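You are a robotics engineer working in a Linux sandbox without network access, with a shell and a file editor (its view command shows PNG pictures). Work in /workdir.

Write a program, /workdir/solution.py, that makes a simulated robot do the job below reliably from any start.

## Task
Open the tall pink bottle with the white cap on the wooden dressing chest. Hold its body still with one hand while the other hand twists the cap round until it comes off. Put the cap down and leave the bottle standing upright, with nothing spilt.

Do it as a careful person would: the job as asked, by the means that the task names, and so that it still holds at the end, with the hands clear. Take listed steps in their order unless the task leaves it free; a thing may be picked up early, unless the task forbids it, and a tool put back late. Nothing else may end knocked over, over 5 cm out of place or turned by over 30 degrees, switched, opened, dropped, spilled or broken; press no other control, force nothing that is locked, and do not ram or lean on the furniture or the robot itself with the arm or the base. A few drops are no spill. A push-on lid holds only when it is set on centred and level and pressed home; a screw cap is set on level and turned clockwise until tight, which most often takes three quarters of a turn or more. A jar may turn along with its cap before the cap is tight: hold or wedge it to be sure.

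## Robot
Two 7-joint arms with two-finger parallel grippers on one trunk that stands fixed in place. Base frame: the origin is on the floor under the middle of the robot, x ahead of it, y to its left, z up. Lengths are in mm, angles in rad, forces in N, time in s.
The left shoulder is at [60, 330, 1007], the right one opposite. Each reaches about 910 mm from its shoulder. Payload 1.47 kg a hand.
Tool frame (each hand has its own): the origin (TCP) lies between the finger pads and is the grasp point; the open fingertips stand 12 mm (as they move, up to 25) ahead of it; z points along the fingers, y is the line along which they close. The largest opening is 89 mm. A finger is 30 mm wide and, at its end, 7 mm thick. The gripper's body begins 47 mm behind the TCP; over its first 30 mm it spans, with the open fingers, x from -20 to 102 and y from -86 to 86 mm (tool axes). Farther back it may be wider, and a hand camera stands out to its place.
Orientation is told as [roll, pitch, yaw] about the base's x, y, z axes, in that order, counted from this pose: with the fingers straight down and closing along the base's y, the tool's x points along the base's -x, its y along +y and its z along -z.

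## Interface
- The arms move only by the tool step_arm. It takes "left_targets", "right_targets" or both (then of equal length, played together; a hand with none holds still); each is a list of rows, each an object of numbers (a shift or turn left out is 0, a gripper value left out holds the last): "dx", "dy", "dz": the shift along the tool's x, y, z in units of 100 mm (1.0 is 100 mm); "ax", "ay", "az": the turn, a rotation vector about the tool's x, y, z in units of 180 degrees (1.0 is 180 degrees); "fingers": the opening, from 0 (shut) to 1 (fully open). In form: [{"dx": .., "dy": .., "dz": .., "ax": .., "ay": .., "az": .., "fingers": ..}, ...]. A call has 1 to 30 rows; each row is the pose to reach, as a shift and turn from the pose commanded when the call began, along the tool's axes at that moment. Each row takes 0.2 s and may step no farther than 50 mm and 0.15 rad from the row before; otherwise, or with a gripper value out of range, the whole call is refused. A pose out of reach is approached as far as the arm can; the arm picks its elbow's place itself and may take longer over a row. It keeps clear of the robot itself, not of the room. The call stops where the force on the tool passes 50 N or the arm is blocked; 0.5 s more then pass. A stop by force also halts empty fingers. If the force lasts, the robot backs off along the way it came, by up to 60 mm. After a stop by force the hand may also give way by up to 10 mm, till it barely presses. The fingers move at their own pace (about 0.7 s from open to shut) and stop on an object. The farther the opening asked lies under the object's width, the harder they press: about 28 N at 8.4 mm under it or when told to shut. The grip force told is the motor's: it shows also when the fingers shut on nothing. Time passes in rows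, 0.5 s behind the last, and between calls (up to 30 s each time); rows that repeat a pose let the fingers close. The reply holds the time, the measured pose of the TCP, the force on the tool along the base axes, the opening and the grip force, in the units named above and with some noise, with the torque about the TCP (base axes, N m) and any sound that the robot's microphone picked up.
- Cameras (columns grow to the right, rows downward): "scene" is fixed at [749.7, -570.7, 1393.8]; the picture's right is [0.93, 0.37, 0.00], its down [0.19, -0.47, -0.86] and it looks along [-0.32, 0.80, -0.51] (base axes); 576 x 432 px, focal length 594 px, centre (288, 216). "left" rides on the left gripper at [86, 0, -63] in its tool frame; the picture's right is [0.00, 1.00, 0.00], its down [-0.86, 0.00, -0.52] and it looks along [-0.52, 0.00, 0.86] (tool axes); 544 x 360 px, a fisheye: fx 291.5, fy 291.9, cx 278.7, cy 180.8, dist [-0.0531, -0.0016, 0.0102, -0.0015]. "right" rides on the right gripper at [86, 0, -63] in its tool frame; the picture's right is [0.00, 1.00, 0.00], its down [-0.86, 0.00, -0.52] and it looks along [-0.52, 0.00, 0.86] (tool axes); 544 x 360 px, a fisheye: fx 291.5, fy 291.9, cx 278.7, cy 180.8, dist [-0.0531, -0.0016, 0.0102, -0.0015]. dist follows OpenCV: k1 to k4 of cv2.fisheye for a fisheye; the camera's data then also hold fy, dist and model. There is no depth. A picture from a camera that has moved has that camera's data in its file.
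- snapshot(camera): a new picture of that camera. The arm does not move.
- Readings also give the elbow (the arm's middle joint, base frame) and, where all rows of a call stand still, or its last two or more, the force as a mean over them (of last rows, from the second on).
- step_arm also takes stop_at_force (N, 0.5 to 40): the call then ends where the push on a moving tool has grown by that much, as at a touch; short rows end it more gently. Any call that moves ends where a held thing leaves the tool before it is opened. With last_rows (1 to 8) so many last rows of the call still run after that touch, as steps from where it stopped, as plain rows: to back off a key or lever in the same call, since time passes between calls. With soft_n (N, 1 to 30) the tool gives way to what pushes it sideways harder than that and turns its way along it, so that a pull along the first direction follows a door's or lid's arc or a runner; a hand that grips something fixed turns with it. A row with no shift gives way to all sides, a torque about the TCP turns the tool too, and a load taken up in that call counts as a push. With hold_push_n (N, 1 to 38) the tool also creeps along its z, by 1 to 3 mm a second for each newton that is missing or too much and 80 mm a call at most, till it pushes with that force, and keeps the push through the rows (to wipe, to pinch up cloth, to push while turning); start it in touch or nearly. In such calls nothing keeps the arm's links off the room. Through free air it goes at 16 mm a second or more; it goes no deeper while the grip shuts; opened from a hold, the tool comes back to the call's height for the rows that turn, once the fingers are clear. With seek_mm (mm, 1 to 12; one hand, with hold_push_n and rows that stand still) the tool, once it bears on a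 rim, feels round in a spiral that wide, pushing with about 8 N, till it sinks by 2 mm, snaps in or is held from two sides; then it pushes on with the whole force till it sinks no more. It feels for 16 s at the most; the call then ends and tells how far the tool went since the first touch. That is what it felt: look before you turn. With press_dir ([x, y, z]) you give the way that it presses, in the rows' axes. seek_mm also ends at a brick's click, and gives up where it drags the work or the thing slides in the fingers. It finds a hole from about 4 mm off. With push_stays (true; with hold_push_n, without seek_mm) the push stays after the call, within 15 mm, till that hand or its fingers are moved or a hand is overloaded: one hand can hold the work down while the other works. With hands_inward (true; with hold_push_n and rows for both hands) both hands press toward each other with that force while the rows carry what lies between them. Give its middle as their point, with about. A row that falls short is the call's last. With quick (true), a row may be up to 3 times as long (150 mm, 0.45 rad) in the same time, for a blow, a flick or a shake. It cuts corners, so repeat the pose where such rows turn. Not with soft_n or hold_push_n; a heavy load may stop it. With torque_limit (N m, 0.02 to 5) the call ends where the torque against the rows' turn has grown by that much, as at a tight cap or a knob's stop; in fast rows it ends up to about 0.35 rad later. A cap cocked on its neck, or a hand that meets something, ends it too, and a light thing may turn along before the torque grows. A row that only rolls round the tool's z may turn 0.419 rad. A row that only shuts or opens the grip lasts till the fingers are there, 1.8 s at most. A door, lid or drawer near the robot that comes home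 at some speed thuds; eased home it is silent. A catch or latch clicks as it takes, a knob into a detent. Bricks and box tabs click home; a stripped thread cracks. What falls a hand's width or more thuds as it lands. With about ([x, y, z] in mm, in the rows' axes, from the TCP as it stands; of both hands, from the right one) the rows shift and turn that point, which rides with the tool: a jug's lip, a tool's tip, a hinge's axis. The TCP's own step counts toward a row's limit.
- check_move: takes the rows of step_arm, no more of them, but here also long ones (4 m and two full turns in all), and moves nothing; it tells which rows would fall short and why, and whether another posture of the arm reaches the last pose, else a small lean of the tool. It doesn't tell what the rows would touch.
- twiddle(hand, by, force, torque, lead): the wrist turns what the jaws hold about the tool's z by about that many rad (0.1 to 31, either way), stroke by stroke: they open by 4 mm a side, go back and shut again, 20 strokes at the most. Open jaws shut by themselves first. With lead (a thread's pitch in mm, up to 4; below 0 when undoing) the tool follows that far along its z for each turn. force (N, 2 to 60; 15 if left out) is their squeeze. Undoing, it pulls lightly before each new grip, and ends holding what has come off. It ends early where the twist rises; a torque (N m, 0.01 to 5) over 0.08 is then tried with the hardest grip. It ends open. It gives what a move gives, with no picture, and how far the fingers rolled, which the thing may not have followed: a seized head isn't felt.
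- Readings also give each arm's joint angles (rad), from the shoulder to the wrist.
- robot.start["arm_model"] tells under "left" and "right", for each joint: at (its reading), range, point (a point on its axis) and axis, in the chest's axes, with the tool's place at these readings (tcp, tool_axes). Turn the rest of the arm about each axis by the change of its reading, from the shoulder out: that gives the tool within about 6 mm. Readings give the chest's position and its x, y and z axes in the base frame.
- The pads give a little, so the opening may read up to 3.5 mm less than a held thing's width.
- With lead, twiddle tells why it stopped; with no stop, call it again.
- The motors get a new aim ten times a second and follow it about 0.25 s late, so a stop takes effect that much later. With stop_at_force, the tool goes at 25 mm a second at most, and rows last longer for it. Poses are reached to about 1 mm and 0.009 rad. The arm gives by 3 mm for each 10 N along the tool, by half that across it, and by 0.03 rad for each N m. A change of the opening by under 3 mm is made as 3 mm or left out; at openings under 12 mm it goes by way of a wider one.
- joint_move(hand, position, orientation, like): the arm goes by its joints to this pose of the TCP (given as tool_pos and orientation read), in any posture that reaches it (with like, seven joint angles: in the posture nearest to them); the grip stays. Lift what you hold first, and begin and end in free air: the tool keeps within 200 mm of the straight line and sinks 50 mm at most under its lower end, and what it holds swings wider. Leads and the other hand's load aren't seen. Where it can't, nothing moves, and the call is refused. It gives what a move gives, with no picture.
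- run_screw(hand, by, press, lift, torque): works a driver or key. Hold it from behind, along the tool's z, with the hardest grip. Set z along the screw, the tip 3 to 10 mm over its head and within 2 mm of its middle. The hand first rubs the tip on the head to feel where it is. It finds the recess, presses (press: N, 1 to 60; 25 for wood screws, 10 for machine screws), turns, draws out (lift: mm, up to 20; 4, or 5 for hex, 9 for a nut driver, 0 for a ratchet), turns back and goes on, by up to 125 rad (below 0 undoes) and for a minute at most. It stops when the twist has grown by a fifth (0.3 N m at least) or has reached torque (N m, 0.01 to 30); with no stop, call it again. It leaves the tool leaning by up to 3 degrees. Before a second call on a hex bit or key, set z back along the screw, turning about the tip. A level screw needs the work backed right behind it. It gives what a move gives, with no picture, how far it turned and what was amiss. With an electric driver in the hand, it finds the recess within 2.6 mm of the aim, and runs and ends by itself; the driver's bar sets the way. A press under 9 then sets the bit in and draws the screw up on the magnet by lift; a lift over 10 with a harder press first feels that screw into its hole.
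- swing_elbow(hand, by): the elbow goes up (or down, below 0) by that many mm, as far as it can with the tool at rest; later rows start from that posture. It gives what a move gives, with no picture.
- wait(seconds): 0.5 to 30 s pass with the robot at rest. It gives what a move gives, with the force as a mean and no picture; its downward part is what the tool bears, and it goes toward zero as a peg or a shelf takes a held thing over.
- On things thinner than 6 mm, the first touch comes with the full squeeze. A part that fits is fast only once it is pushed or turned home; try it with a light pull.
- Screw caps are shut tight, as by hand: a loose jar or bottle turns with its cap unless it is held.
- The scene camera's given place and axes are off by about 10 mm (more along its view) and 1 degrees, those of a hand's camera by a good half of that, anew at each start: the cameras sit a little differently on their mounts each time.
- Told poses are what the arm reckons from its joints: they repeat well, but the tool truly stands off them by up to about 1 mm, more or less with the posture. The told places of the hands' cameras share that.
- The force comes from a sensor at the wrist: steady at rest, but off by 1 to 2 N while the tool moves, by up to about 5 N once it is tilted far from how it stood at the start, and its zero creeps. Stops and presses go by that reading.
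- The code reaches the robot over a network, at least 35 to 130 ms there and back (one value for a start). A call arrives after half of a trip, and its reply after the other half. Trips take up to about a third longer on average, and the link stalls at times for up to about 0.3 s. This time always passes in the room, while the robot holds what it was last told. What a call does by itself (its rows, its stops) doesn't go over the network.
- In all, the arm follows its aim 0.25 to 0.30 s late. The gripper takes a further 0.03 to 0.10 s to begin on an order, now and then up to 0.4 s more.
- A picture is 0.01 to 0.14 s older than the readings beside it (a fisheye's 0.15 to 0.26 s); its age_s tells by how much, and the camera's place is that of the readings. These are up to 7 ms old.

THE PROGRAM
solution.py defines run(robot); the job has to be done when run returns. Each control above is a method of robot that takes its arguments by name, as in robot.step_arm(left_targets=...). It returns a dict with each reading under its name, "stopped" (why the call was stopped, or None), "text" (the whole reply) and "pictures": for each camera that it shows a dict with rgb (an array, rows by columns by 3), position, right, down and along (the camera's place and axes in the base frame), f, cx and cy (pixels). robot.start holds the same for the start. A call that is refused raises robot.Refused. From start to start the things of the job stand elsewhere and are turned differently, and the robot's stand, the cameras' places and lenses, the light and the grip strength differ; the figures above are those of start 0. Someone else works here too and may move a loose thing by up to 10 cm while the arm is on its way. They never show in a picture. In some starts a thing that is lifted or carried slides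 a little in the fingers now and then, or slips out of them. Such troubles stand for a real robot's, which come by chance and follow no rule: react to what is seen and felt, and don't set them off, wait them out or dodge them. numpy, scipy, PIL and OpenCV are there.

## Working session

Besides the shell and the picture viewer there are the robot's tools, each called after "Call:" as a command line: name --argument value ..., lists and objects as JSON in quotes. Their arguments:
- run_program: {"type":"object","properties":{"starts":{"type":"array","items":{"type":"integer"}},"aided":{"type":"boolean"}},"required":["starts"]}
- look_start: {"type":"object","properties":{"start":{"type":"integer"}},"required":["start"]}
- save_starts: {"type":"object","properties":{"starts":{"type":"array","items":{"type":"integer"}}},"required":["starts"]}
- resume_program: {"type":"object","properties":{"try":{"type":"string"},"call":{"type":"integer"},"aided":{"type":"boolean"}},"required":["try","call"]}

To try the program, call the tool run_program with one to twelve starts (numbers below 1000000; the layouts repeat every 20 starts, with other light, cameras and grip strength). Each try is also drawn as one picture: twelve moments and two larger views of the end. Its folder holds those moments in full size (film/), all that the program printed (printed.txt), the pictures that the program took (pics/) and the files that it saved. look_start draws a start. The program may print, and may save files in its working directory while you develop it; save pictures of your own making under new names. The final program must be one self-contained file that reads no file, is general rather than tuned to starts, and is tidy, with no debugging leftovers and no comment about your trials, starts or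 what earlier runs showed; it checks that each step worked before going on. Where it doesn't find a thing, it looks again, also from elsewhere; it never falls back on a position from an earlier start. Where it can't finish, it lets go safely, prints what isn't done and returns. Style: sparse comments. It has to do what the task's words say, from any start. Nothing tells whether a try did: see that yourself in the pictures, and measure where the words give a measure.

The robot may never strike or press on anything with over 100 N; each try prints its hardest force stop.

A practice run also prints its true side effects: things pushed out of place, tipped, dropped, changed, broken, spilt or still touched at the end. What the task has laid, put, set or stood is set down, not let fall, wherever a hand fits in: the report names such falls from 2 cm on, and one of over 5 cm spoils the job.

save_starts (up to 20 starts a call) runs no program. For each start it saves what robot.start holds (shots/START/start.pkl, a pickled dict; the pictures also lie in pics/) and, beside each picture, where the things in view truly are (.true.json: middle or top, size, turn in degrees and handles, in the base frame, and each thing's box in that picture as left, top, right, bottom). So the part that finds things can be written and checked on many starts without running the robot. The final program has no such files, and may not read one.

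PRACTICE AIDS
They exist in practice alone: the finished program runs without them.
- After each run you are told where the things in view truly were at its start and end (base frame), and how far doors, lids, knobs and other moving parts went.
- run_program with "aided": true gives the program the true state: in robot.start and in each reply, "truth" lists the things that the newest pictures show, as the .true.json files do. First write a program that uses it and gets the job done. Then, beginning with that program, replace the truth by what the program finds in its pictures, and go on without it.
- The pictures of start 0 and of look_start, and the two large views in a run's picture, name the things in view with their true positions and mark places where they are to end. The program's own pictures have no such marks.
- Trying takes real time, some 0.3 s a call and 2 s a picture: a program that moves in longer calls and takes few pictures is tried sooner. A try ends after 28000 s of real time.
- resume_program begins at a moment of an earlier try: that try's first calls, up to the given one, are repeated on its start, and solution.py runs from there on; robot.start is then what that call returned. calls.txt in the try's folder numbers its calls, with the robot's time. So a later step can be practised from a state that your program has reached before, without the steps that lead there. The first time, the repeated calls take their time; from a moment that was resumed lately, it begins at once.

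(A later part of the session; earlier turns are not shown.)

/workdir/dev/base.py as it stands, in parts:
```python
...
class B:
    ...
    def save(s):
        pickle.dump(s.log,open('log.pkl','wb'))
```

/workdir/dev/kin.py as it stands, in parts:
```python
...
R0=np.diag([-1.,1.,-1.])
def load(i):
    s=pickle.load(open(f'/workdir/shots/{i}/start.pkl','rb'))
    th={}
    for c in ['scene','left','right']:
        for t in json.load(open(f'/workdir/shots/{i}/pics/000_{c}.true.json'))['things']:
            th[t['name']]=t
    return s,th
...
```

Call:
run_program --starts '[13]' --aided true

```text
start 13: the program ran to its end; ended at 100 s after 36 calls; force stops 0; side effects: rose water is still touched; rose water/cap is still touched; picture: runs/002_start13/film.png
truly, at the start (base frame, mm): rose water bottle middle [562.0, -3.0, 864.0], turned -54.0 degrees; rose water bottle cap middle [562.0, -3.0, 923.0], turned -54.0 degrees; laundry door lever middle [381.0, 508.0, 1021.0], turned to -0.0 degrees (shut 0.0, open 40.0); comb middle [598.0, 175.0, 802.0], turned -95.0 degrees; nail polish bottle middle [678.0, -194.0, 835.0], turned -90.0 degrees; laundry door middle [669.0, 519.0, 999.0], turned to 92.0 degrees (shut 0.0, open 100.0); stand of gel nail tips middle [638.0, -285.0, 812.0], turned -90.0 degrees; hair dryer middle [790.0, 160.0, 840.0], turned -90.0 degrees
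truly, at the end (base frame, mm): rose water bottle middle [560.0, -3.0, 864.0], turned -42.0 degrees; rose water bottle cap middle [561.0, -3.0, 931.0], turned -9.0 degrees; comb middle [598.0, 175.0, 802.0], turned -95.0 degrees; nail polish bottle middle [678.0, -194.0, 835.0], turned -90.0 degrees; lipstick middle [738.0, -164.0, 836.0], turned -90.0 degrees; hair dryer middle [790.0, 160.0, 840.0], turned -90.0 degrees; stand of gel nail tips middle [638.0, -285.0, 812.0], turned -90.0 degrees; dressing chest left top drawer middle [721.0, 167.0, 678.0], slid to 0.0 (shut 0.0, open 351.0); hair dryer switch middle [813.0, 200.0, 845.0], turned to -11.0 degrees (shut -11.0, open 11.0); dressing chest right top drawer middle [721.0, -217.0, 678.0], slid to 0.0 (shut 0.0, open 351.0); nail curing lamp middle [838.0, -285.0, 844.0], turned -90.0 degrees; dressing chest left third drawer middle [721.0, 167.0, 530.0], slid to 0.0 (shut 0.0, open 351.0); nail curing lamp start button middle [823.0, -330.0, 890.0], slid to -0.0 (shut 0.0, open 3.0); dressing chest right third drawer middle [721.0, -217.0, 530.0], slid to 0.0 (shut 0.0, open 351.0); hair dryer cord middle [972.0, 156.0, 819.0]
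truly, parts that move: laundry door lever turns from 0 (shut) to 40 (open) degrees: -0 at the start, -0 to -0 on the way, -0 at the end; laundry door turns from 0 (shut) to 100 (open) degrees: 92 at the start, 92 to 92 on the way, 92 at the end; nail curing lamp start button slides from 0 (shut) to 3 (open) mm: -0 at the start, -0 to -0 on the way, -0 at the end; hair dryer switch turns from -11 (shut) to 11 (open) degrees: -11 at the start, -11 to -11 on the way, -11 at the end; dressing chest left top drawer slides from 0 (shut) to 351 (open) mm: 0 at the start, 0 to 0 on the way, 0 at the end; dressing chest right top drawer slides from 0 (shut) to 351 (open) mm: 0 at the start, 0 to 0 on the way, 0 at the end; dressing chest left third drawer slides from 0 (shut) to 351 (open) mm: 0 at the start, 0 to 0 on the way, 0 at the end; dressing chest right third drawer slides from 0 (shut) to 351 (open) mm: 0 at the start, 0 to 0 on the way, 0 at the end
rose water bottle cap', [562.0, -3.0, 931.0], -83.0, 0)]
== twiddle {'hand': 'right', 'by': -3.0, 'force': 30, 'torque': 2.0, 'lead': -3.0} real 97.2 [] stopped it has come off its thread and is still held
   t: 83.5 | left_tool_pos: [562.4, -3.9, 867.5] | left_orientation: [-0.555, 1.569, 2.065] | left_contact_force: [1.1, 0.3, 0.8] | left_torque: [-0.04, 0.14, 0.02] | left_width: 44.1 | left_grasp_force: 24.9 | left_joint angles: [1.614, 1.595, -1.115, 2.25, 0.435, -1.236, 1.216] | left_elbow: [94.0, 36.1, 977.0] | right_tool_pos: [561.3, -2.3, 952.9] | right_orientation: [0.0, 0.0, 0.417] | right_contact_force: [-0.7, -0.8, 0.2] | right_torque: [-0.03, 0.03, 0.0] | right_width: 31.5 | right_grasp_force: 27.9 | right_joint angles: [0.042, 0.553, 0.721, 1.47, -0.372, 1.258, -2.758] | right_elbow: [246.0, -287.9, 1236.1] |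 fingers rolled: -3.002 | strokes: 3 | stopped: it has come off its thread and is still held
snap left ['stopped', 'text', 'taken', 'truth', 'pictures'] [('rose water bottle', [561.0, -3.0, 864.0], -43.0, 0), ('rose water bottle cap', [561.0, -3.0, 931.0], -14.0, 0)]
snap scene ['stopped', 'text', 'taken', 'truth', 'pictures'] [('rose water bottle', [561.0, -3.0, 864.0], -43.0, 0), ('rose water bottle cap', [561.0, -3.0, 931.0], -14.0, 0)]
== twiddle {'hand': 'right', 'by': -3.0, 'force': 30, 'torque': 2.0, 'lead': -3.0} real 58.6 [] stopped it has come off its thread and is still held
   t: 99.5 | left_tool_pos: [562.3, -3.8, 867.5] | left_orientation: [-0.799, 1.567, 1.821] | left_contact_force: [-0.1, -0.1, 0.7] | left_torque: [0.01, 0.11, 0.03] | left_width: 44.4 | left_grasp_force: 25.5 | left_joint angles: [1.616, 1.595, -1.115, 2.25, 0.435, -1.234, 1.215] | left_elbow: [94.0, 36.1, 977.0] | right_tool_pos: [564.4, -1.1, 957.8] | right_orientation: [0.0, -0.002, 0.4] | right_contact_force: [-0.1, 0.3, -0.1] | right_torque: [-0.05, 0.01, 0.0] | right_width: 31.1 | right_grasp_force: 27.5 | right_joint angles: [0.056, 0.557, 0.707, 1.442, -0.367, 1.274, -2.747] | right_elbow: [247.1, -285.0, 1234.8] | fingers rolled: -2.094 | strokes: 2 | stopped: it has come off its thread and is still held
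snap left ['stopped', 'text', 'taken', 'truth', 'pictures'] [('rose water bottle', [560.0, -3.0, 864.0], -42.0, 0), ('rose water bottle cap', [561.0, -3.0, 931.0], -9.0, 0)]
snap scene ['stopped', 'text', 'taken', 'truth', 'pictures'] [('rose water bottle', [560.0, -3.0, 864.0], -42.0, 0), ('rose water bottle cap', [561.0, -3.0, 931.0], -9.0, 0)]
```

```bash
cd /workdir; ls runs runs/002_start13 runs/002_start13/pics; cat runs/002_start13/calls.txt | cut -c1-150; sed -e 's/left_//g; s/right_/R_/g; s/contact_force/F/g; s/orientation/ori/g; s/tool_pos/p/g' runs/002_start13/printed.txt | cut -c1-700
```

```text
runs:
002_start13

runs/002_start13:
calls.txt
film
film.png
log.pkl
pics
printed.txt
solution.py

runs/002_start13/pics:
000_left.json
000_left.png
000_right.json
000_right.png
000_scene.json
000_scene.png
002_right.json
002_right.png
005_left.json
005_left.png
006_scene.json
006_scene.png
010_left.json
010_left.png
011_scene.json
011_scene.png
012_right.json
012_right.png
016_left.json
016_left.png
017_scene.json
017_scene.png
018_right.json
018_right.png
020_right.json
020_right.png
023_left.json
023_left.png
024_scene.json
024_scene.png
025_right.json
025_right.png
027_left.json
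027_left.png
028_right.json
028_right.png
031_left.json
031_left.png
032_scene.json
032_scene.png
035_left.json
035_left.png
036_scene.json
036_scene.png
039_left.json
039_left.png
040_scene.json
040_scene.png
043_left.json
043_left.png
044_scene.json
044_scene.png
1 3.9 s joint_move
2 4.0 s snapshot
3 8.0 s joint_move
4 8.1 s snapshot
5 8.1 s snapshot
6 11.8 s joint_move
7 13.4 s step_arm
8 13.5 s snapshot
9 13.5 s snapshot
10 13.6 s snapshot
11 18.2 s step_arm
12 19.9 s step_arm
13 20.0 s snapshot
14 20.0 s snapshot
15 20.1 s snapshot
16 22.5 s step_arm
17 22.5 s snapshot
18 26.8 s step_arm
19 26.8 s snapshot
20 26.9 s snapshot
21 26.9 s snapshot
22 28.7 s step_arm
23 28.7 s snapshot
24 28.8 s snapshot
25 40.0 s twiddle
26 40.0 s snapshot
27 40.1 s snapshot
28 56.3 s twiddle
29 56.4 s snapshot
30 56.4 s snapshot
31 83.5 s twiddle
32 83.6 s snapshot
33 83.6 s snapshot
34 99.5 s twiddle
35 99.5 s snapshot
36 99.6 s snapshot
/workdir/runs/002_start13
[562.  -3. 864.]
ik [ 0.252 -0.199  0.045  1.945 -0.145  0.969  0.355] 3.2802044587216786e-13
== joint_move {'hand': 'right', 'position': [560.0, -200.0, 1130.0], 'ori': [0.0, 0.4500000000000002, 3.141592653589793], 'like': [0.2517804481565706, -0.19908906879455587, 0.045330920765123725, 1.944543531720551, -0.14489948078492257, 0.9685848914242026, 0.3548727506004647]} real 9.3 [] stopped None
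   t: 3.9 | p: [418.5, 196.2, 1103.6] | ori: [0.002, 0.002, 0.0] | F: [0.0, 0.0, -0.1] | torque: [0.0, 0.0, -0.01] | width: 88.9 | grasp_force: 0.1 | joint angles: [1.527, -0.565, -0.848, 1.948, -0.414, 1.592, -2.388] | elbow: [94.1, 458.9, 1273.0] | R_p: [560.3, -199.5, 1129.7] | R_ori: [-0.002, 0.447, -3.138] | R_F: [0.3, 0.2, 0.6] | R_torque: [-0.05, 0.09, -0.01] | R_width: 88.9 | R_grasp_force: 0.1 | R_joint angles: [0.29, -0.197, 0.01, 1.943, -0.15, 0.97, 0.354] | R_elbow: [53.9, -330.9, 1305.1]
snap right ['stopped', 'text', 'taken', 'truth', 'pictures'] [('rose water bottle', [562.0, -3.0, 864.0], -54.0, 0), ('rose water bottle cap', [562.0, -3.0, 923.0], -54.0, 0)]
ik [ 0.332 -0.11   0.111  1.847 -0.209  1.003  0.522] 3.506007263978735e-13
== joint_move {'hand': 'left', 'position': [560.0, 130.0, 1130.0], 'ori': [0.0, 0.4500000000000002, 3.141592653589793], 'like': [0.33226828043998613, -0.10997154588914489, 0.11118696357456055, 1.8466458675636006, -0.20936829982577637, 1.0034990121310532, 0.521830914838317]} real 8.6 [] stopped None
   t: 8.0 | p: [560.1, 129.9, 1129.9] | ori: [0.003, 0.449, -3.14] | F: [0.0, -0.2, 0.2] | torque: [-0.01, 0.03, 0.01] | width: 88.9 | grasp_force: 0.0 | joint angles: [0.389, -0.11, 0.056, 1.848, -0.213, 1.004, 0.525] | elbow: [77.1, 320.0, 1304.1] | R_p: [560.1, -199.5, 1129.8] | R_ori: [-0.002, 0.448, 3.138] | R_F: [0.4, 0.1, 0.8] | R_torque: [-0.02, 0.1, 0.0] | R_width: 88.9 | R_grasp_force: 0.1 | R_joint angles: [0.29, -0.197, 0.014, 1.943, -0.154, 0.972, 0.367] | R_elbow: [53.9, -330.9, 1305.1]
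snap left ['stopped', 'text', 'taken', 'truth', 'pictures'] [('rose water bottle', [562.0, -3.0, 864.0], -54.0, 0), ('rose water bottle cap', [562.0, -3.0, 923.0], -54.0, 0)]
snap scene ['stopped', 'text', 'taken', 'truth', 'pictures'] [('rose water bottle', [562.0, -3.0, 864.0], -54.0, 0), ('rose water bottle cap', [562.0, -3.0, 923.0], -54.0, 0)]
ik [ 0.591  0.429  0.085  2.681  0.144 -1.544 -0.04 ] 3.498052206824044e-13
== joint_move {'hand': 'left', 'position': [475.3974596215561, 46.99999999999999, 988.0], 'ori': [-2.6179938779914944, 1.5707963267948966, 0.0], 'like': [0.5909778122687251, 0.4293907868442044, 0.08494876850191536, 2.6812158075648673, 0.14428191481318003, -1.5439248795869076, -0.039624566704388145]} real 9.0 [] stopped None
   t: 11.8 | p: [475.3, 46.8, 988.7] | ori: [-1.804, 1.571, 0.815] | F: [0.5, -0.1, 0.5] | torque: [-0.03, 0.05, -0.02] | width: 88.9 | grasp_force: 0.1 | joint angles: [1.88, 1.314, -1.393, 2.733, 0.122, -1.37, 1.257] | elbow: [22.0, 42.0, 1072.9] | R_p: [560.1, -199.5, 1129.8] | R_ori: [-0.002, 0.448, 3.138] | R_F: [0.3, 0.1, 0.0] | R_torque: [-0.03, 0.06, -0.01] | R_width: 88.9 | R_grasp_force: 0.1 | R_joint angles: [0.29, -0.197, 0.014, 1.943, -0.154, 0.972, 0.367] | R_elbow: [53.9, -330.9, 1305.1]
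== step_arm {'targets': 5} real 3.9 [] stopped None
   t: 13.4 | p: [475.2, 47.5, 867.2] | ori: [-2.346, 1.569, 0.274] | F: [0.3, -0.1, 0.5] | torque: [-0.01, 0.06, 0.0] | width: 88.9 | grasp_force: 0.0 | joint angles: [1.773, 1.555, -0.991, 2.578, 0.552, -1.412, 1.253] | elbow: [43.9, 34.0, 983.1] | R_p: [560.2, -199.5, 1129.8] | R_ori: [-0.002, 0.448, 3.138] | R_F: [0.2, 0.1, 0.1] | R_torque: [-0.03, 0.04, -0.01] | R_width: 88.9 | R_grasp_force: 0.2 | R_joint angles: [0.29, -0.197, 0.014, 1.943, -0.154, 0.972, 0.367] | R_elbow: [53.9, -330.9, 1305.1] | left joints allow a turn about the tool's z of: [4.887, -2.269]
snap left ['stopped', 'text', 'taken', 'truth', 'pictures'] [('rose water bottle', [562.0, -3.0, 864.0], -55.0, 0), ('rose water bottle cap', [562.0, -3.0, 923.0], -55.0, 0)]
snap scene ['stopped', 'text', 'taken', 'truth', 'pictures'] [('rose water bottle', [562.0, -3.0, 864.0], -55.0, 0), ('rose water bottle cap', [562.0, -3.0, 923.0], -55.0, 0)]
snap right ['stopped', 'text', 'taken', 'truth', 'pictures'] [('rose water bottle', [562.0, -3.0, 864.0], -55.0, 0), ('rose water bottle cap', [562.0, -3.0, 923.0], -55.0, 0)]
== step_arm {'targets': 7, 'stop_at_force': 5} real 10.6 [] stopped None
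   t: 18.2 | p: [562.3, -3.4, 868.7] | ori: [-2.044, 1.571, 0.569] | F: [0.4, -0.2, 0.7] | torque: [0.0, 0.06, 0.0] | width: 88.9 | grasp_force: 0.1 | joint angles: [1.611, 1.6, -1.119, 2.248, 0.435, -1.246, 1.222] | elbow: [94.9, 35.9, 975.9] | R_p: [560.2, -199.5, 1129.8] | R_ori: [-0.002, 0.448, 3.138] | R_F: [0.4, 0.3, 0.3] | R_torque: [-0.05, 0.07, -0.03] | R_width: 88.9 | R_grasp_force: 0.2 | R_joint angles: [0.29, -0.197, 0.014, 1.943, -0.154, 0.972, 0.367] | R_elbow: [53.9, -330.9, 1305.1] | left joints allow a turn about the tool's z of: [4.712, -4.712]
== step_arm {'targets': 1} real 5.0 [] stopped None
   t: 19.9 | p: [562.1, -3.4, 867.6] | ori: [-2.454, 1.571, 0.157] | F: [0.5, -0.2, 0.7] | mean force: [0.5, -0.17, 0.72] | torque: [-0.03, 0.07, 0.02] | width: 45.1 | grasp_force: 27.9 | joint angles: [1.611, 1.6, -1.117, 2.248, 0.436, -1.246, 1.222] | elbow: [95.9, 36.0, 975.1] | R_p: [560.2, -199.5, 1129.8] | R_ori: [-0.002, 0.448, 3.138] | R_F: [0.3, -0.1, 0.1] | R_mean force: [0.28, 0.03, 0.23] | R_torque: [0.0, 0.05, -0.01] | R_width: 88.9 | R_grasp_force: 0.2 | R_joint angles: [0.29, -0.197, 0.014, 1.943, -0.154, 0.972, 0.367] | R_elbow: [53.9, -330.9, 1305.1] | left joints allow a turn about the tool's z of: [4.712, -4.712]
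snap left ['stopped', 'text', 'taken', 'truth', 'pictures'] [('rose water bottle', [562.0, -3.0, 864.0], -55.0, 0), ('rose water bottle cap', [562.0, -3.0, 923.0], -55.0, 0)]
snap scene ['stopped', 'text', 'taken', 'truth', 'pictures'] [('rose water bottle', [562.0, -3.0, 864.0], -55.0, 0), ('rose water bottle cap', [562.0, -3.0, 923.0], -55.0, 0)]
snap right ['stopped', 'text', 'taken', 'truth', 'pictures'] [('rose water bottle', [562.0, -3.0, 864.0], -55.0, 0), ('rose water bottle cap', [562.0, -3.0, 923.0], -55.0, 0)]
== step_arm {'R_targets': 9} real 7.8 [] stopped None
   t: 22.5 | p: [562.0, -3.5, 867.6] | ori: [-2.415, 1.571, 0.195] | F: [0.4, -0.7, 0.8] | torque: [-0.06, 0.1, 0.01] | width: 45.1 | grasp_force: 28.3 | joint angles: [1.611, 1.6, -1.117, 2.248, 0.436, -1.246, 1.222] | elbow: [95.9, 36.0, 975.1] | R_p: [561.6, -3.8, 1030.2] | R_ori: [0.001, 0.0, 3.141] | R_F: [0.3, 0.1, 0.5] | R_torque: [-0.02, 0.06, -0.01] | R_width: 58.1 | R_grasp_force: 0.1 | R_joint angles: [0.456, 0.445, 0.169, 1.274, -0.075, 1.429, 0.62] | R_elbow: [211.0, -245.7, 1248.9] | right joints allow a turn about the tool's z of: [2.618, -3.84]
snap right ['stopped', 'text', 'taken', 'truth', 'pictures'] [('rose water bottle', [562.0, -3.0, 864.0], -55.0, 0), ('rose water bottle cap', [562.0, -3.0, 923.0], -55.0, 0)]
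== step_arm {'R_targets': 7, 'stop_at_force': 5} real 15.5 [] stopped None
   t: 26.8 | p: [562.1, -3.4, 867.6] | ori: [-2.557, 1.571, 0.054] | F: [0.2, 0.0, 0.7] | torque: [-0.03, 0.1, -0.01] | width: 45.1 | grasp_force: 27.7 | joint angles: [1.609, 1.6, -1.117, 2.248, 0.436, -1.246, 1.222] | elbow: [95.9, 36.0, 975.1] | R_p: [562.0, -2.8, 937.3] | R_ori: [0.001, 0.0, 3.141] | R_F: [-0.2, 0.0, -0.1] | R_torque: [-0.01, 0.0, 0.01] | R_width: 58.1 | R_grasp_force: 0.0 | R_joint angles: [0.449, 0.468, 0.164, 1.508, -0.082, 1.175, 0.628] | R_elbow: [217.0, -245.0, 1245.2] | right joints allow a turn about the tool's z of: [2.618, -4.014]
snap left ['stopped', 'text', 'taken', 'truth', 'pictures'] [('rose water bottle', [562.0, -3.0, 864.0], -55.0, 0), ('rose water bottle cap', [562.0, -3.0, 923.0], -55.0, 0)]
snap scene ['stopped', 'text', 'taken', 'truth', 'pictures'] [('rose water bottle', [562.0, -3.0, 864.0], -55.0, 0), ('rose water bottle cap', [562.0, -3.0, 923.0], -55.0, 0)]
snap right ['stopped', 'text', 'taken', 'truth', 'pictures'] [('rose water bottle', [562.0, -3.0, 864.0], -55.0, 0), ('rose water bottle cap', [562.0, -3.0, 923.0], -55.0, 0)]
== step_arm {'R_targets': 1} real 7.8 [] stopped None
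   t: 28.7 | p: [562.1, -3.4, 867.6] | ori: [-2.347, 1.571, 0.264] | F: [0.5, -0.3, 0.7] | mean force: [0.44, -0.23, 0.72] | torque: [-0.03, 0.07, 0.01] | width: 45.1 | grasp_force: 28.3 | joint angles: [1.609, 1.6, -1.117, 2.248, 0.436, -1.246, 1.222] | elbow: [95.9, 36.0, 975.1] | R_p: [562.0, -2.7, 937.6] | R_ori: [0.0, 0.0, 3.141] | R_F: [0.4, 0.4, 0.1] | R_mean force: [0.1, 0.07, 0.18] | R_torque: [-0.05, 0.05, 0.01] | R_width: 31.1 | R_grasp_force: 28.1 | R_joint angles: [0.449, 0.466, 0.166, 1.508, -0.08, 1.175, 0.628] | R_elbow: [217.0, -245.0, 1245.2] | right joints allow a turn about the tool's z of: [2.618, -4.014]
snap left ['stopped', 'text', 'taken', 'truth', 'pictures'] [('rose water bottle', [562.0, -3.0, 864.0], -55.0, 0), ('rose water bottle cap', [562.0, -3.0, 923.0], -55.0, 0)]
snap right ['stopped', 'text', 'taken', 'truth', 'pictures'] [('rose water bottle', [562.0, -3.0, 864.0], -55.0, 0), ('rose water bottle cap', [562.0, -3.0, 923.0], -55.0, 0)]
== twiddle {'hand': 'right', 'by': -3.0, 'force': 30, 'torque': 2.0, 'lead': -3.0} real 34.4 [] stopped None
   t: 40.0 | p: [562.2, -3.4, 867.6] | ori: [-2.649, 1.571, -0.038] | F: [0.5, -0.2, 0.6] | mean force: [0.35, -0.4, 0.79] | torque: [-0.05, 0.07, 0.01] | width: 45.1 | grasp_force: 27.9 | joint angles: [1.609, 1.6, -1.117, 2.246, 0.438, -1.246, 1.222] | elbow: [95.9, 36.0, 975.1] | R_p: [561.2, -2.9, 939.5] | R_ori: [0.002, 0.0, -0.139] | R_F: [-0.1, -0.4, 0.1] | R_mean force: [0.16, -0.11, 0.04] | R_torque: [0.05, -0.01, 0.0] | R_width: 47.2 | R_grasp_force: 0.0 | R_joint angles: [0.087, 0.538, 0.644, 1.501, -0.333, 1.211, -2.222] | R_elbow: [242.9, -282.1, 1237.1] | fingers rolled: -3.002 | strokes: 2
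snap left ['stopped', 'text', 'taken', 'truth', 'pictures'] [('rose water bottle', [562.0, -3.0, 864.0], -55.0, 0), ('rose water bottle cap', [562.0, -3.0, 925.0], 117.0, 0)]
snap scene ['stopped', 'text', 'taken', 'truth', 'pictures'] [('rose water bottle', [562.0, -3.0, 864.0], -55.0, 0), ('rose water bottle cap', [562.0, -3.0, 925.0], 117.0, 0)]
== twiddle {'hand': 'right', 'by': -3.0, 'force': 30, 'torque': 2.0, 'lead': -3.0} real 56.8 [] stopped it has come off its thread and is still held
   t: 56.3 | p: [562.1, -3.4, 867.6] | ori: [-2.117, 1.571, 0.494] | F: [0.2, 0.0, 0.9] | torque: [0.0, 0.13, 0.0] | width: 45.1 | grasp_force: 27.7 | joint angles: [1.609, 1.6, -1.117, 2.248, 0.436, -1.246, 1.222] | elbow: [95.9, 36.0, 975.1] | R_p: [561.2, -2.8, 946.3] | R_ori: [0.003, -0.002, 0.559] | R_F: [0.1, -0.1, 0.3] | R_torque: [0.01, 0.02, 0.01] | R_width: 31.5 | R_grasp_force: 27.3 | R_joint angles: [0.012, 0.567, 0.756, 1.484, -0.396, 1.248, -2.885] | R_elbow: [249.1, -292.1, 1233.9] | fingers rolled: -2.793 | strokes: 2 | stopped: it has come off its thread and is still held
snap left ['stopped', 'text', 'taken', 'truth', 'pictures'] [('rose water bottle', [562.0, -3.0, 864.0], -55.0, 0), ('rose water bottle cap', [562.0, -3.0, 931.0], -83.0, 0)]
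snap scene ['stopped', 'text', 'taken', 'truth', 'pictures'] [('rose water bottle', [562.0, -3.0, 864.0], -55.0, 0), ('rose water bottle cap', [562.0, -3.0, 931.0], -83.0, 0)]
== twiddle {'hand': 'right', 'by': -3.0, 'force': 30, 'torque': 2.0, 'lead': -3.0} real 97.2 [] stopped it has come off its thread and is still held
   t: 83.5 | p: [562.4, -3.9, 867.5] | ori: [-0.555, 1.569, 2.065] | F: [1.1, 0.3, 0.8] | torque: [-0.04, 0.14, 0.02] | width: 44.1 | grasp_force: 24.9 | joint angles: [1.614, 1.595, -1.115, 2.25, 0.435, -1.236, 1.216] | elbow: [94.0, 36.1, 977.0] | R_p: [561.3, -2.3, 952.9] | R_ori: [0.0, 0.0, 0.417] | R_F: [-0.7, -0.8, 0.2] | R_torque: [-0.03, 0.03, 0.0] | R_width: 31.5 | R_grasp_force: 27.9 | R_joint angles: [0.042, 0.553, 0.721, 1.47, -0.372, 1.258, -2.758] | R_elbow: [246.0, -287.9, 1236.1] | fingers rolled: -3.002 | strokes: 3 | stopped: it has come off its thread and is still held
snap left ['stopped', 'text', 'taken', 'truth', 'pictures'] [('rose water bottle', [561.0, -3.0, 864.0], -43.0, 0), ('rose water bottle cap', [561.0, -3.0, 931.0], -14.0, 0)]
snap scene ['stopped', 'text', 'taken', 'truth', 'pictures'] [('rose water bottle', [561.0, -3.0, 864.0], -43.0, 0), ('rose water bottle cap', [561.0, -3.0, 931.0], -14.0, 0)]
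== twiddle {'hand': 'right', 'by': -3.0, 'force': 30, 'torque': 2.0, 'lead': -3.0} real 58.6 [] stopped it has come off its thread and is still held
   t: 99.5 | p: [562.3, -3.8, 867.5] | ori: [-0.799, 1.567, 1.821] | F: [-0.1, -0.1, 0.7] | torque: [0.01, 0.11, 0.03] | width: 44.4 | grasp_force: 25.5 | joint angles: [1.616, 1.595, -1.115, 2.25, 0.435, -1.234, 1.215] | elbow: [94.0, 36.1, 977.0] | R_p: [564.4, -1.1, 957.8] | R_ori: [0.0, -0.002, 0.4] | R_F: [-0.1, 0.3, -0.1] | R_torque: [-0.05, 0.01, 0.0] | R_width: 31.1 | R_grasp_force: 27.5 | R_joint angles: [0.056, 0.557, 0.707, 1.442, -0.367, 1.274, -2.747] | R_elbow: [247.1, -285.0, 1234.8] | fingers rolled: -2.094 | strokes: 2 | stopped: it has come off its thread and is still held
snap left ['stopped', 'text', 'taken', 'truth', 'pictures'] [('rose water bottle', [560.0, -3.0, 864.0], -42.0, 0), ('rose water bottle cap', [561.0, -3.0, 931.0], -9.0, 0)]
snap scene ['stopped', 'text', 'taken', 'truth', 'pictures'] [('rose water bottle', [560.0, -3.0, 864.0], -42.0, 0), ('rose water bottle cap', [561.0, -3.0, 931.0], -9.0, 0)]
```

View /workdir/runs/002_start13/film.png

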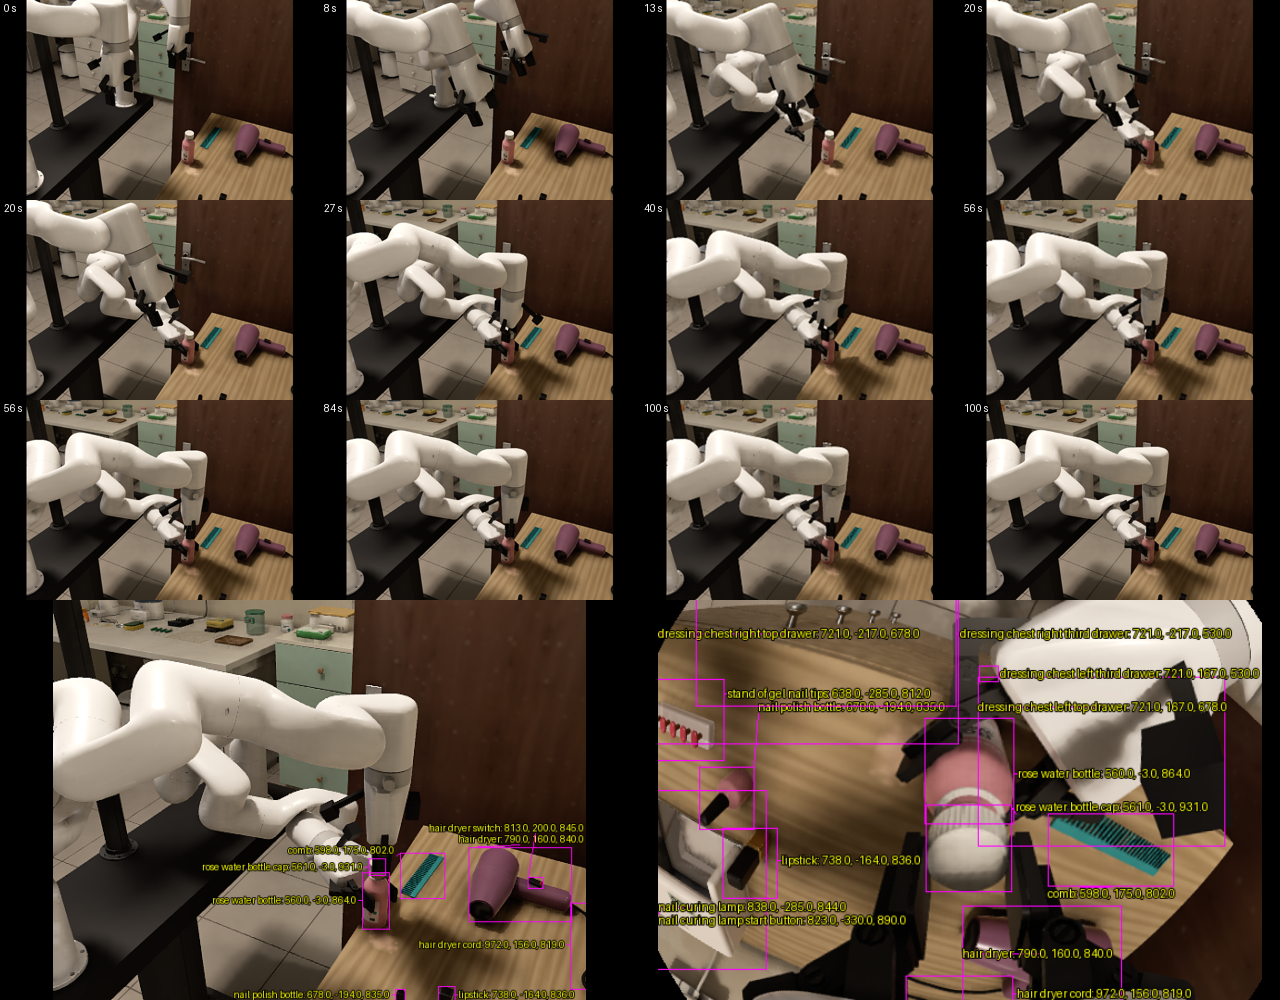

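```bash
cd /workdir; cat > dev/mont.py <<'EOF'
import sys
from PIL import Image, ImageDraw
def mont(files,out,cols=3,scale=1.0):
    ims=[Image.open(f).convert('RGB') for f in files]
    ims=[i.resize((int(i.width*scale),int(i.height*scale)),Image.LANCZOS) for i in ims]
    w=max(i.width for i in ims);h=max(i.height for i in ims)
    M=Image.new('RGB',(w*cols,h*((len(ims)+cols-1)//cols)));d=ImageDraw.Draw(M)
    for k,i in enumerate(ims):
        M.paste(i,(k%cols*w,k//cols*h));d.text((k%cols*w+4,k//cols*h+4),'/'.join(files[k].split('/')[-3:]),fill=(255,255,0))
    M.save(out)
if __name__=='__main__':
    mont(sys.argv[4:],sys.argv[1],int(sys.argv[2]),float(sys.argv[3]))
EOF
P=runs/002_start13/pics; python3 dev/mont.py pics/a.png 3 1 $P/002_right.png $P/005_left.png $P/010_left.png $P/016_left.png $P/018_right.png $P/020_right.png $P/023_left.png $P/027_left.png $P/028_right.png $P/031_left.png $P/035_left.png $P/043_left.png; python3 dev/mont.py pics/b.png 2 1.4 $P/017_scene.png $P/024_scene.png $P/032_scene.png $P/044_scene.png
```

```text
(no output)
```

View /workdir/pics/a.png

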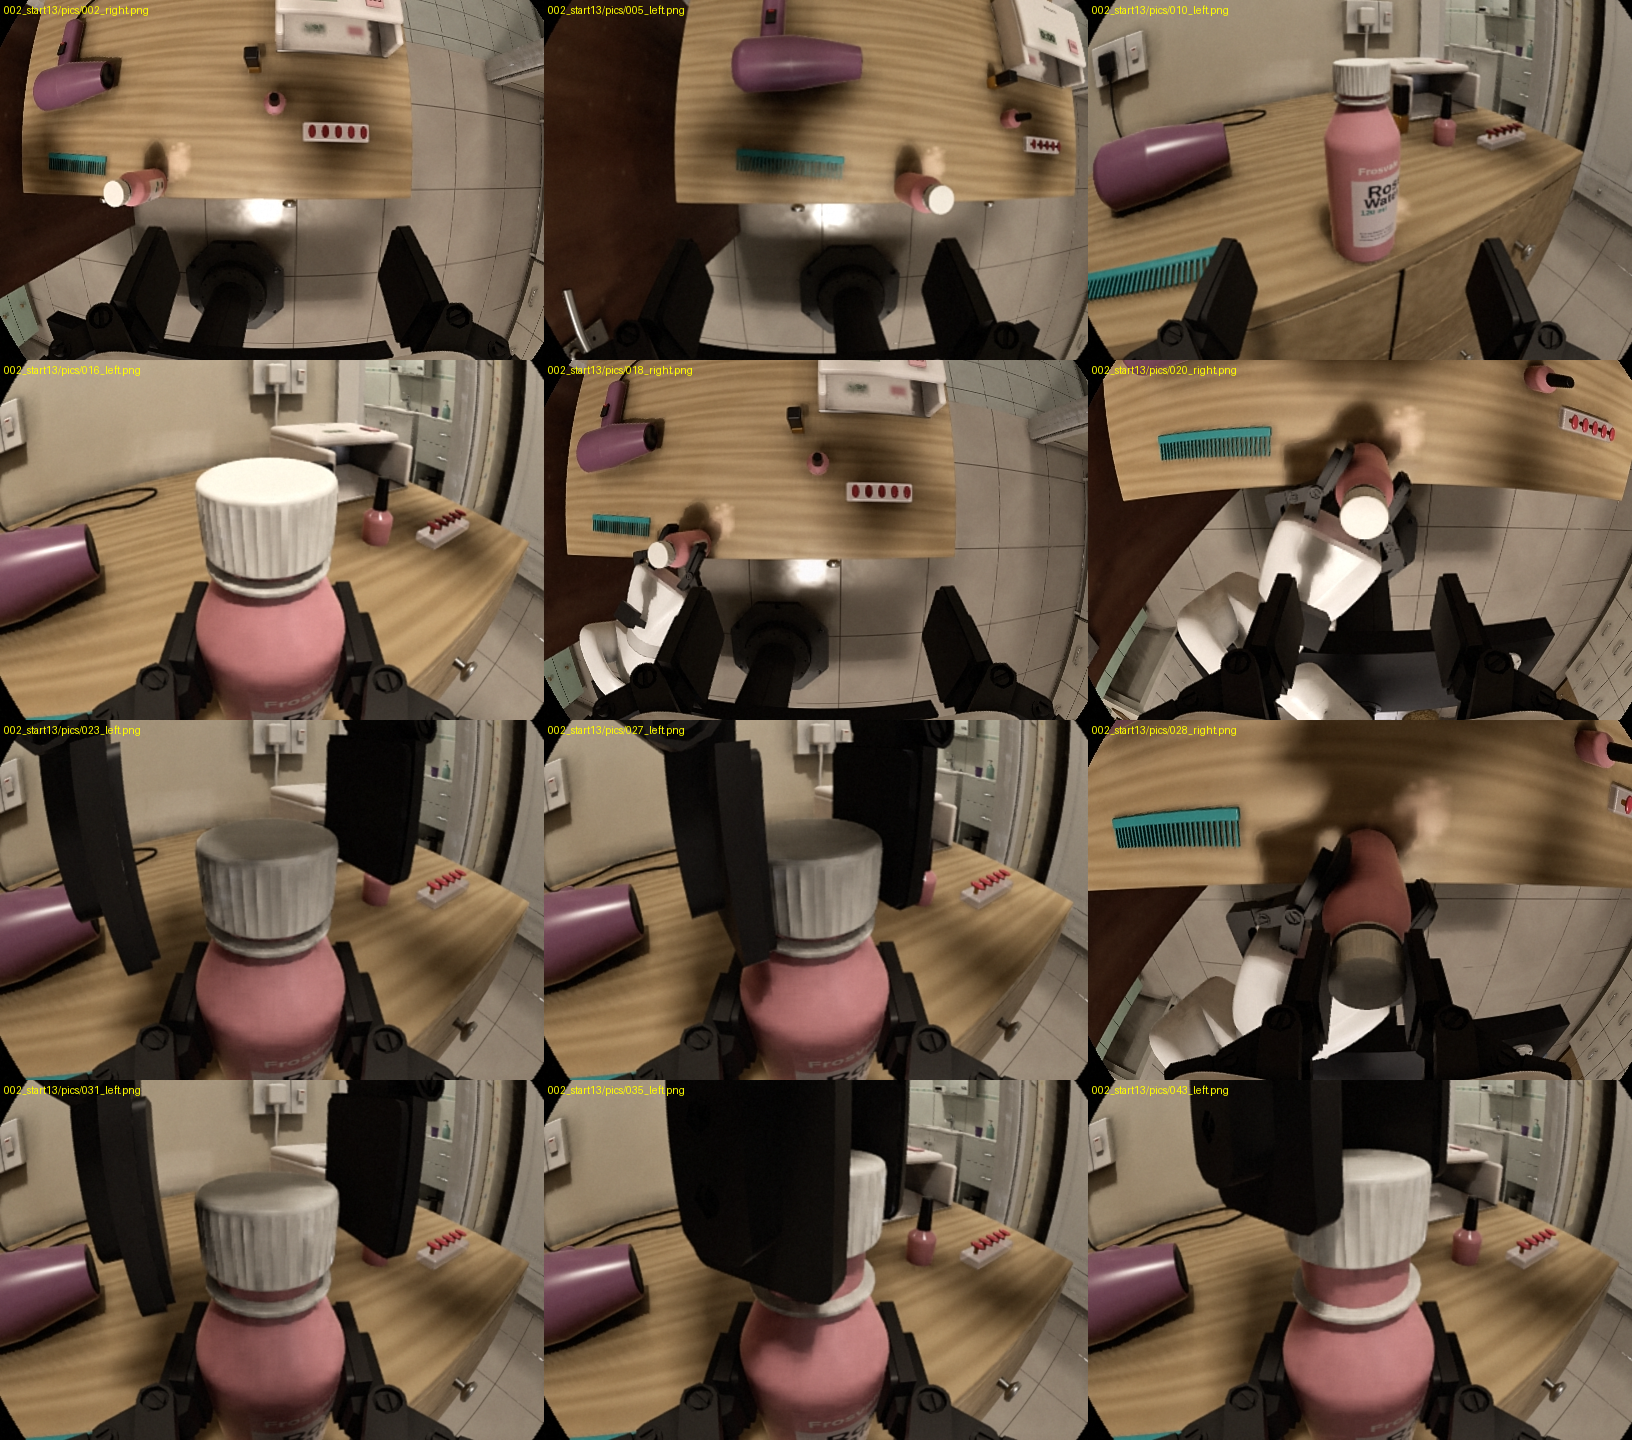

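View /workdir/pics/b.png

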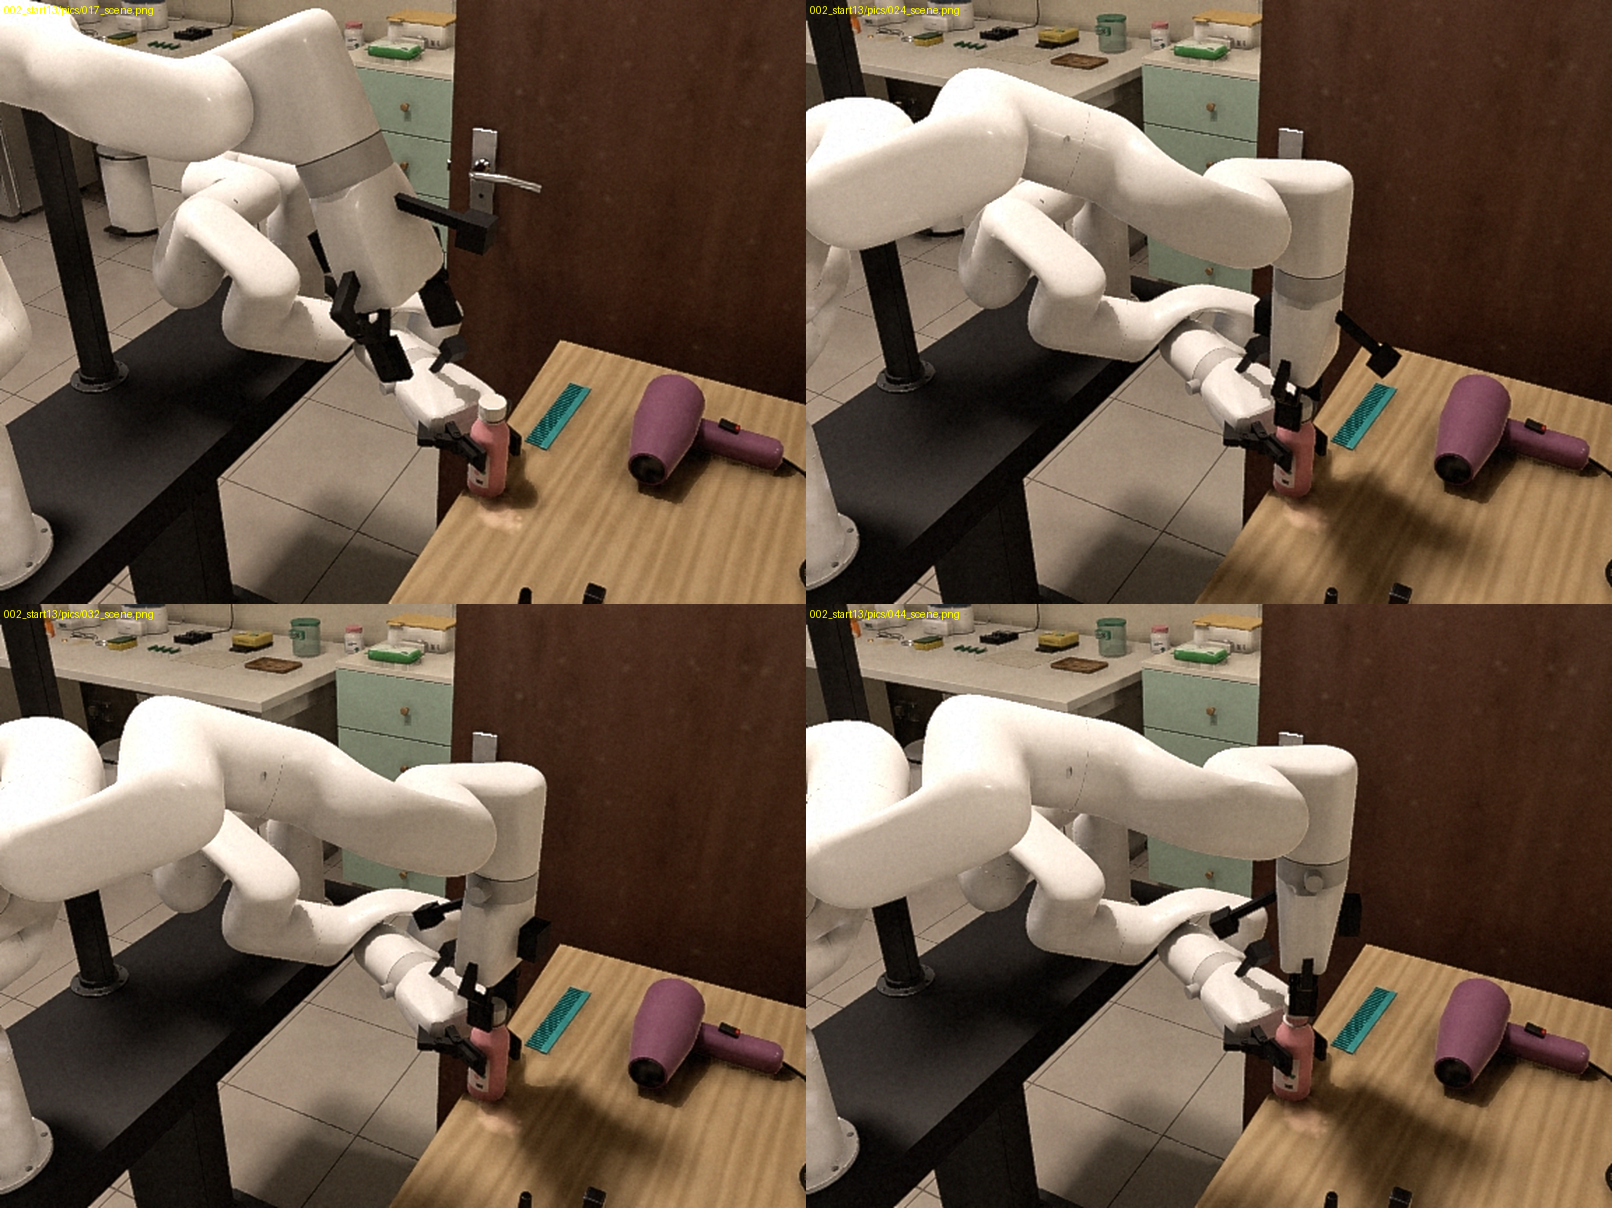

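```bash
cd /workdir/dev; cat > rect.py <<'EOF'
from kin import *
import cv2
from PIL import Image, ImageDraw
def project(pic,P):
    d=P-pic['position']; x=d@pic['right'];y=d@pic['down'];z=d@pic['along']
    if pic.get('model')=='fisheye':
        r=np.hypot(x,y)+1e-9;t=np.arctan2(r,z);k=pic['dist'];t2=t*t
        td=t*(1+t2*(k[0]+t2*(k[1]+t2*(k[2]+t2*k[3]))))
        return pic['cx']+pic['f']*td*x/r,pic['cy']+pic['fy']*td*y/r
    return pic['cx']+pic['f']*x/z,pic['cy']+pic['f']*y/z
def rectify(pic,o,a,b,ar,br,s=2,grid=20):
    A,Bv=np.meshgrid(np.arange(ar[0],ar[1],1/s),np.arange(br[0],br[1],1/s))
    u,v=project(pic,o+A[...,None]*a+Bv[...,None]*b)
    im=cv2.remap(pic['rgb'],u.astype('f4'),v.astype('f4'),cv2.INTER_CUBIC)
    im=(255*(im/255.)**0.6).astype('u1')
    I=Image.fromarray(im);d=ImageDraw.Draw(I,'RGBA')
    for x in range(ar[0],ar[1],grid):
        d.line([((x-ar[0])*s,0),((x-ar[0])*s,I.height)],fill=(0,255,0,120 if x==0 else 45));d.text(((x-ar[0])*s+1,0),str(x),fill=(255,255,0))
    for y in range(br[0],br[1],grid):
        d.line([(0,(y-br[0])*s),(I.width,(y-br[0])*s)],fill=(0,255,0,120 if y==0 else 45));d.text((0,(y-br[0])*s),str(y),fill=(255,255,0))
    return I
if __name__=='__main__':
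    log=pickle.load(open('/workdir/runs/002_start13/log.pkl','rb'))
    last={};S=[]
    for tag,rep in log:
        last={**last,**rep}
        if tag=='snapshot':S.append((last,list(rep['pictures'].items())[0]))
    print([(i,s[1][0]) for i,s in enumerate(S)])
    ims=[]
    def fr(l,h): return np.array(l[h+'_tool_pos']),Rot.from_euler('xyz',l[h+'_orientation']).as_matrix()@R0
    for i in (15,13):
        s,_=load(i);p,R=fr(s,'right');ims.append(rectify(s['pictures']['scene'],p,R[:,0],R[:,2],(-100,120),(-280,60)))
    l,(c,pic)=S[11];p,R=fr(l,'right');ims.append(rectify(pic,p,R[:,0],R[:,2],(-100,120),(-280,60)))
    l,(c,pic)=S[9];p,R=fr(l,'left');ims.append(rectify(pic,p,R[:,1],R[:,2],(-120,100),(-280,60)))
    M=Image.new('RGB',(sum(i.width for i in ims),ims[0].height));x=0
    for i in ims:M.paste(i,(x,0));x+=i.width
    M.save('/workdir/pics/a.png')
EOF
python3 rect.py
```

```text
[(0, 'right'), (1, 'left'), (2, 'scene'), (3, 'left'), (4, 'scene'), (5, 'right'), (6, 'left'), (7, 'scene'), (8, 'right'), (9, 'right'), (10, 'left'), (11, 'scene'), (12, 'right'), (13, 'left'), (14, 'right'), (15, 'left'), (16, 'scene'), (17, 'left'), (18, 'scene'), (19, 'left'), (20, 'scene'), (21, 'left'), (22, 'scene')]
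```

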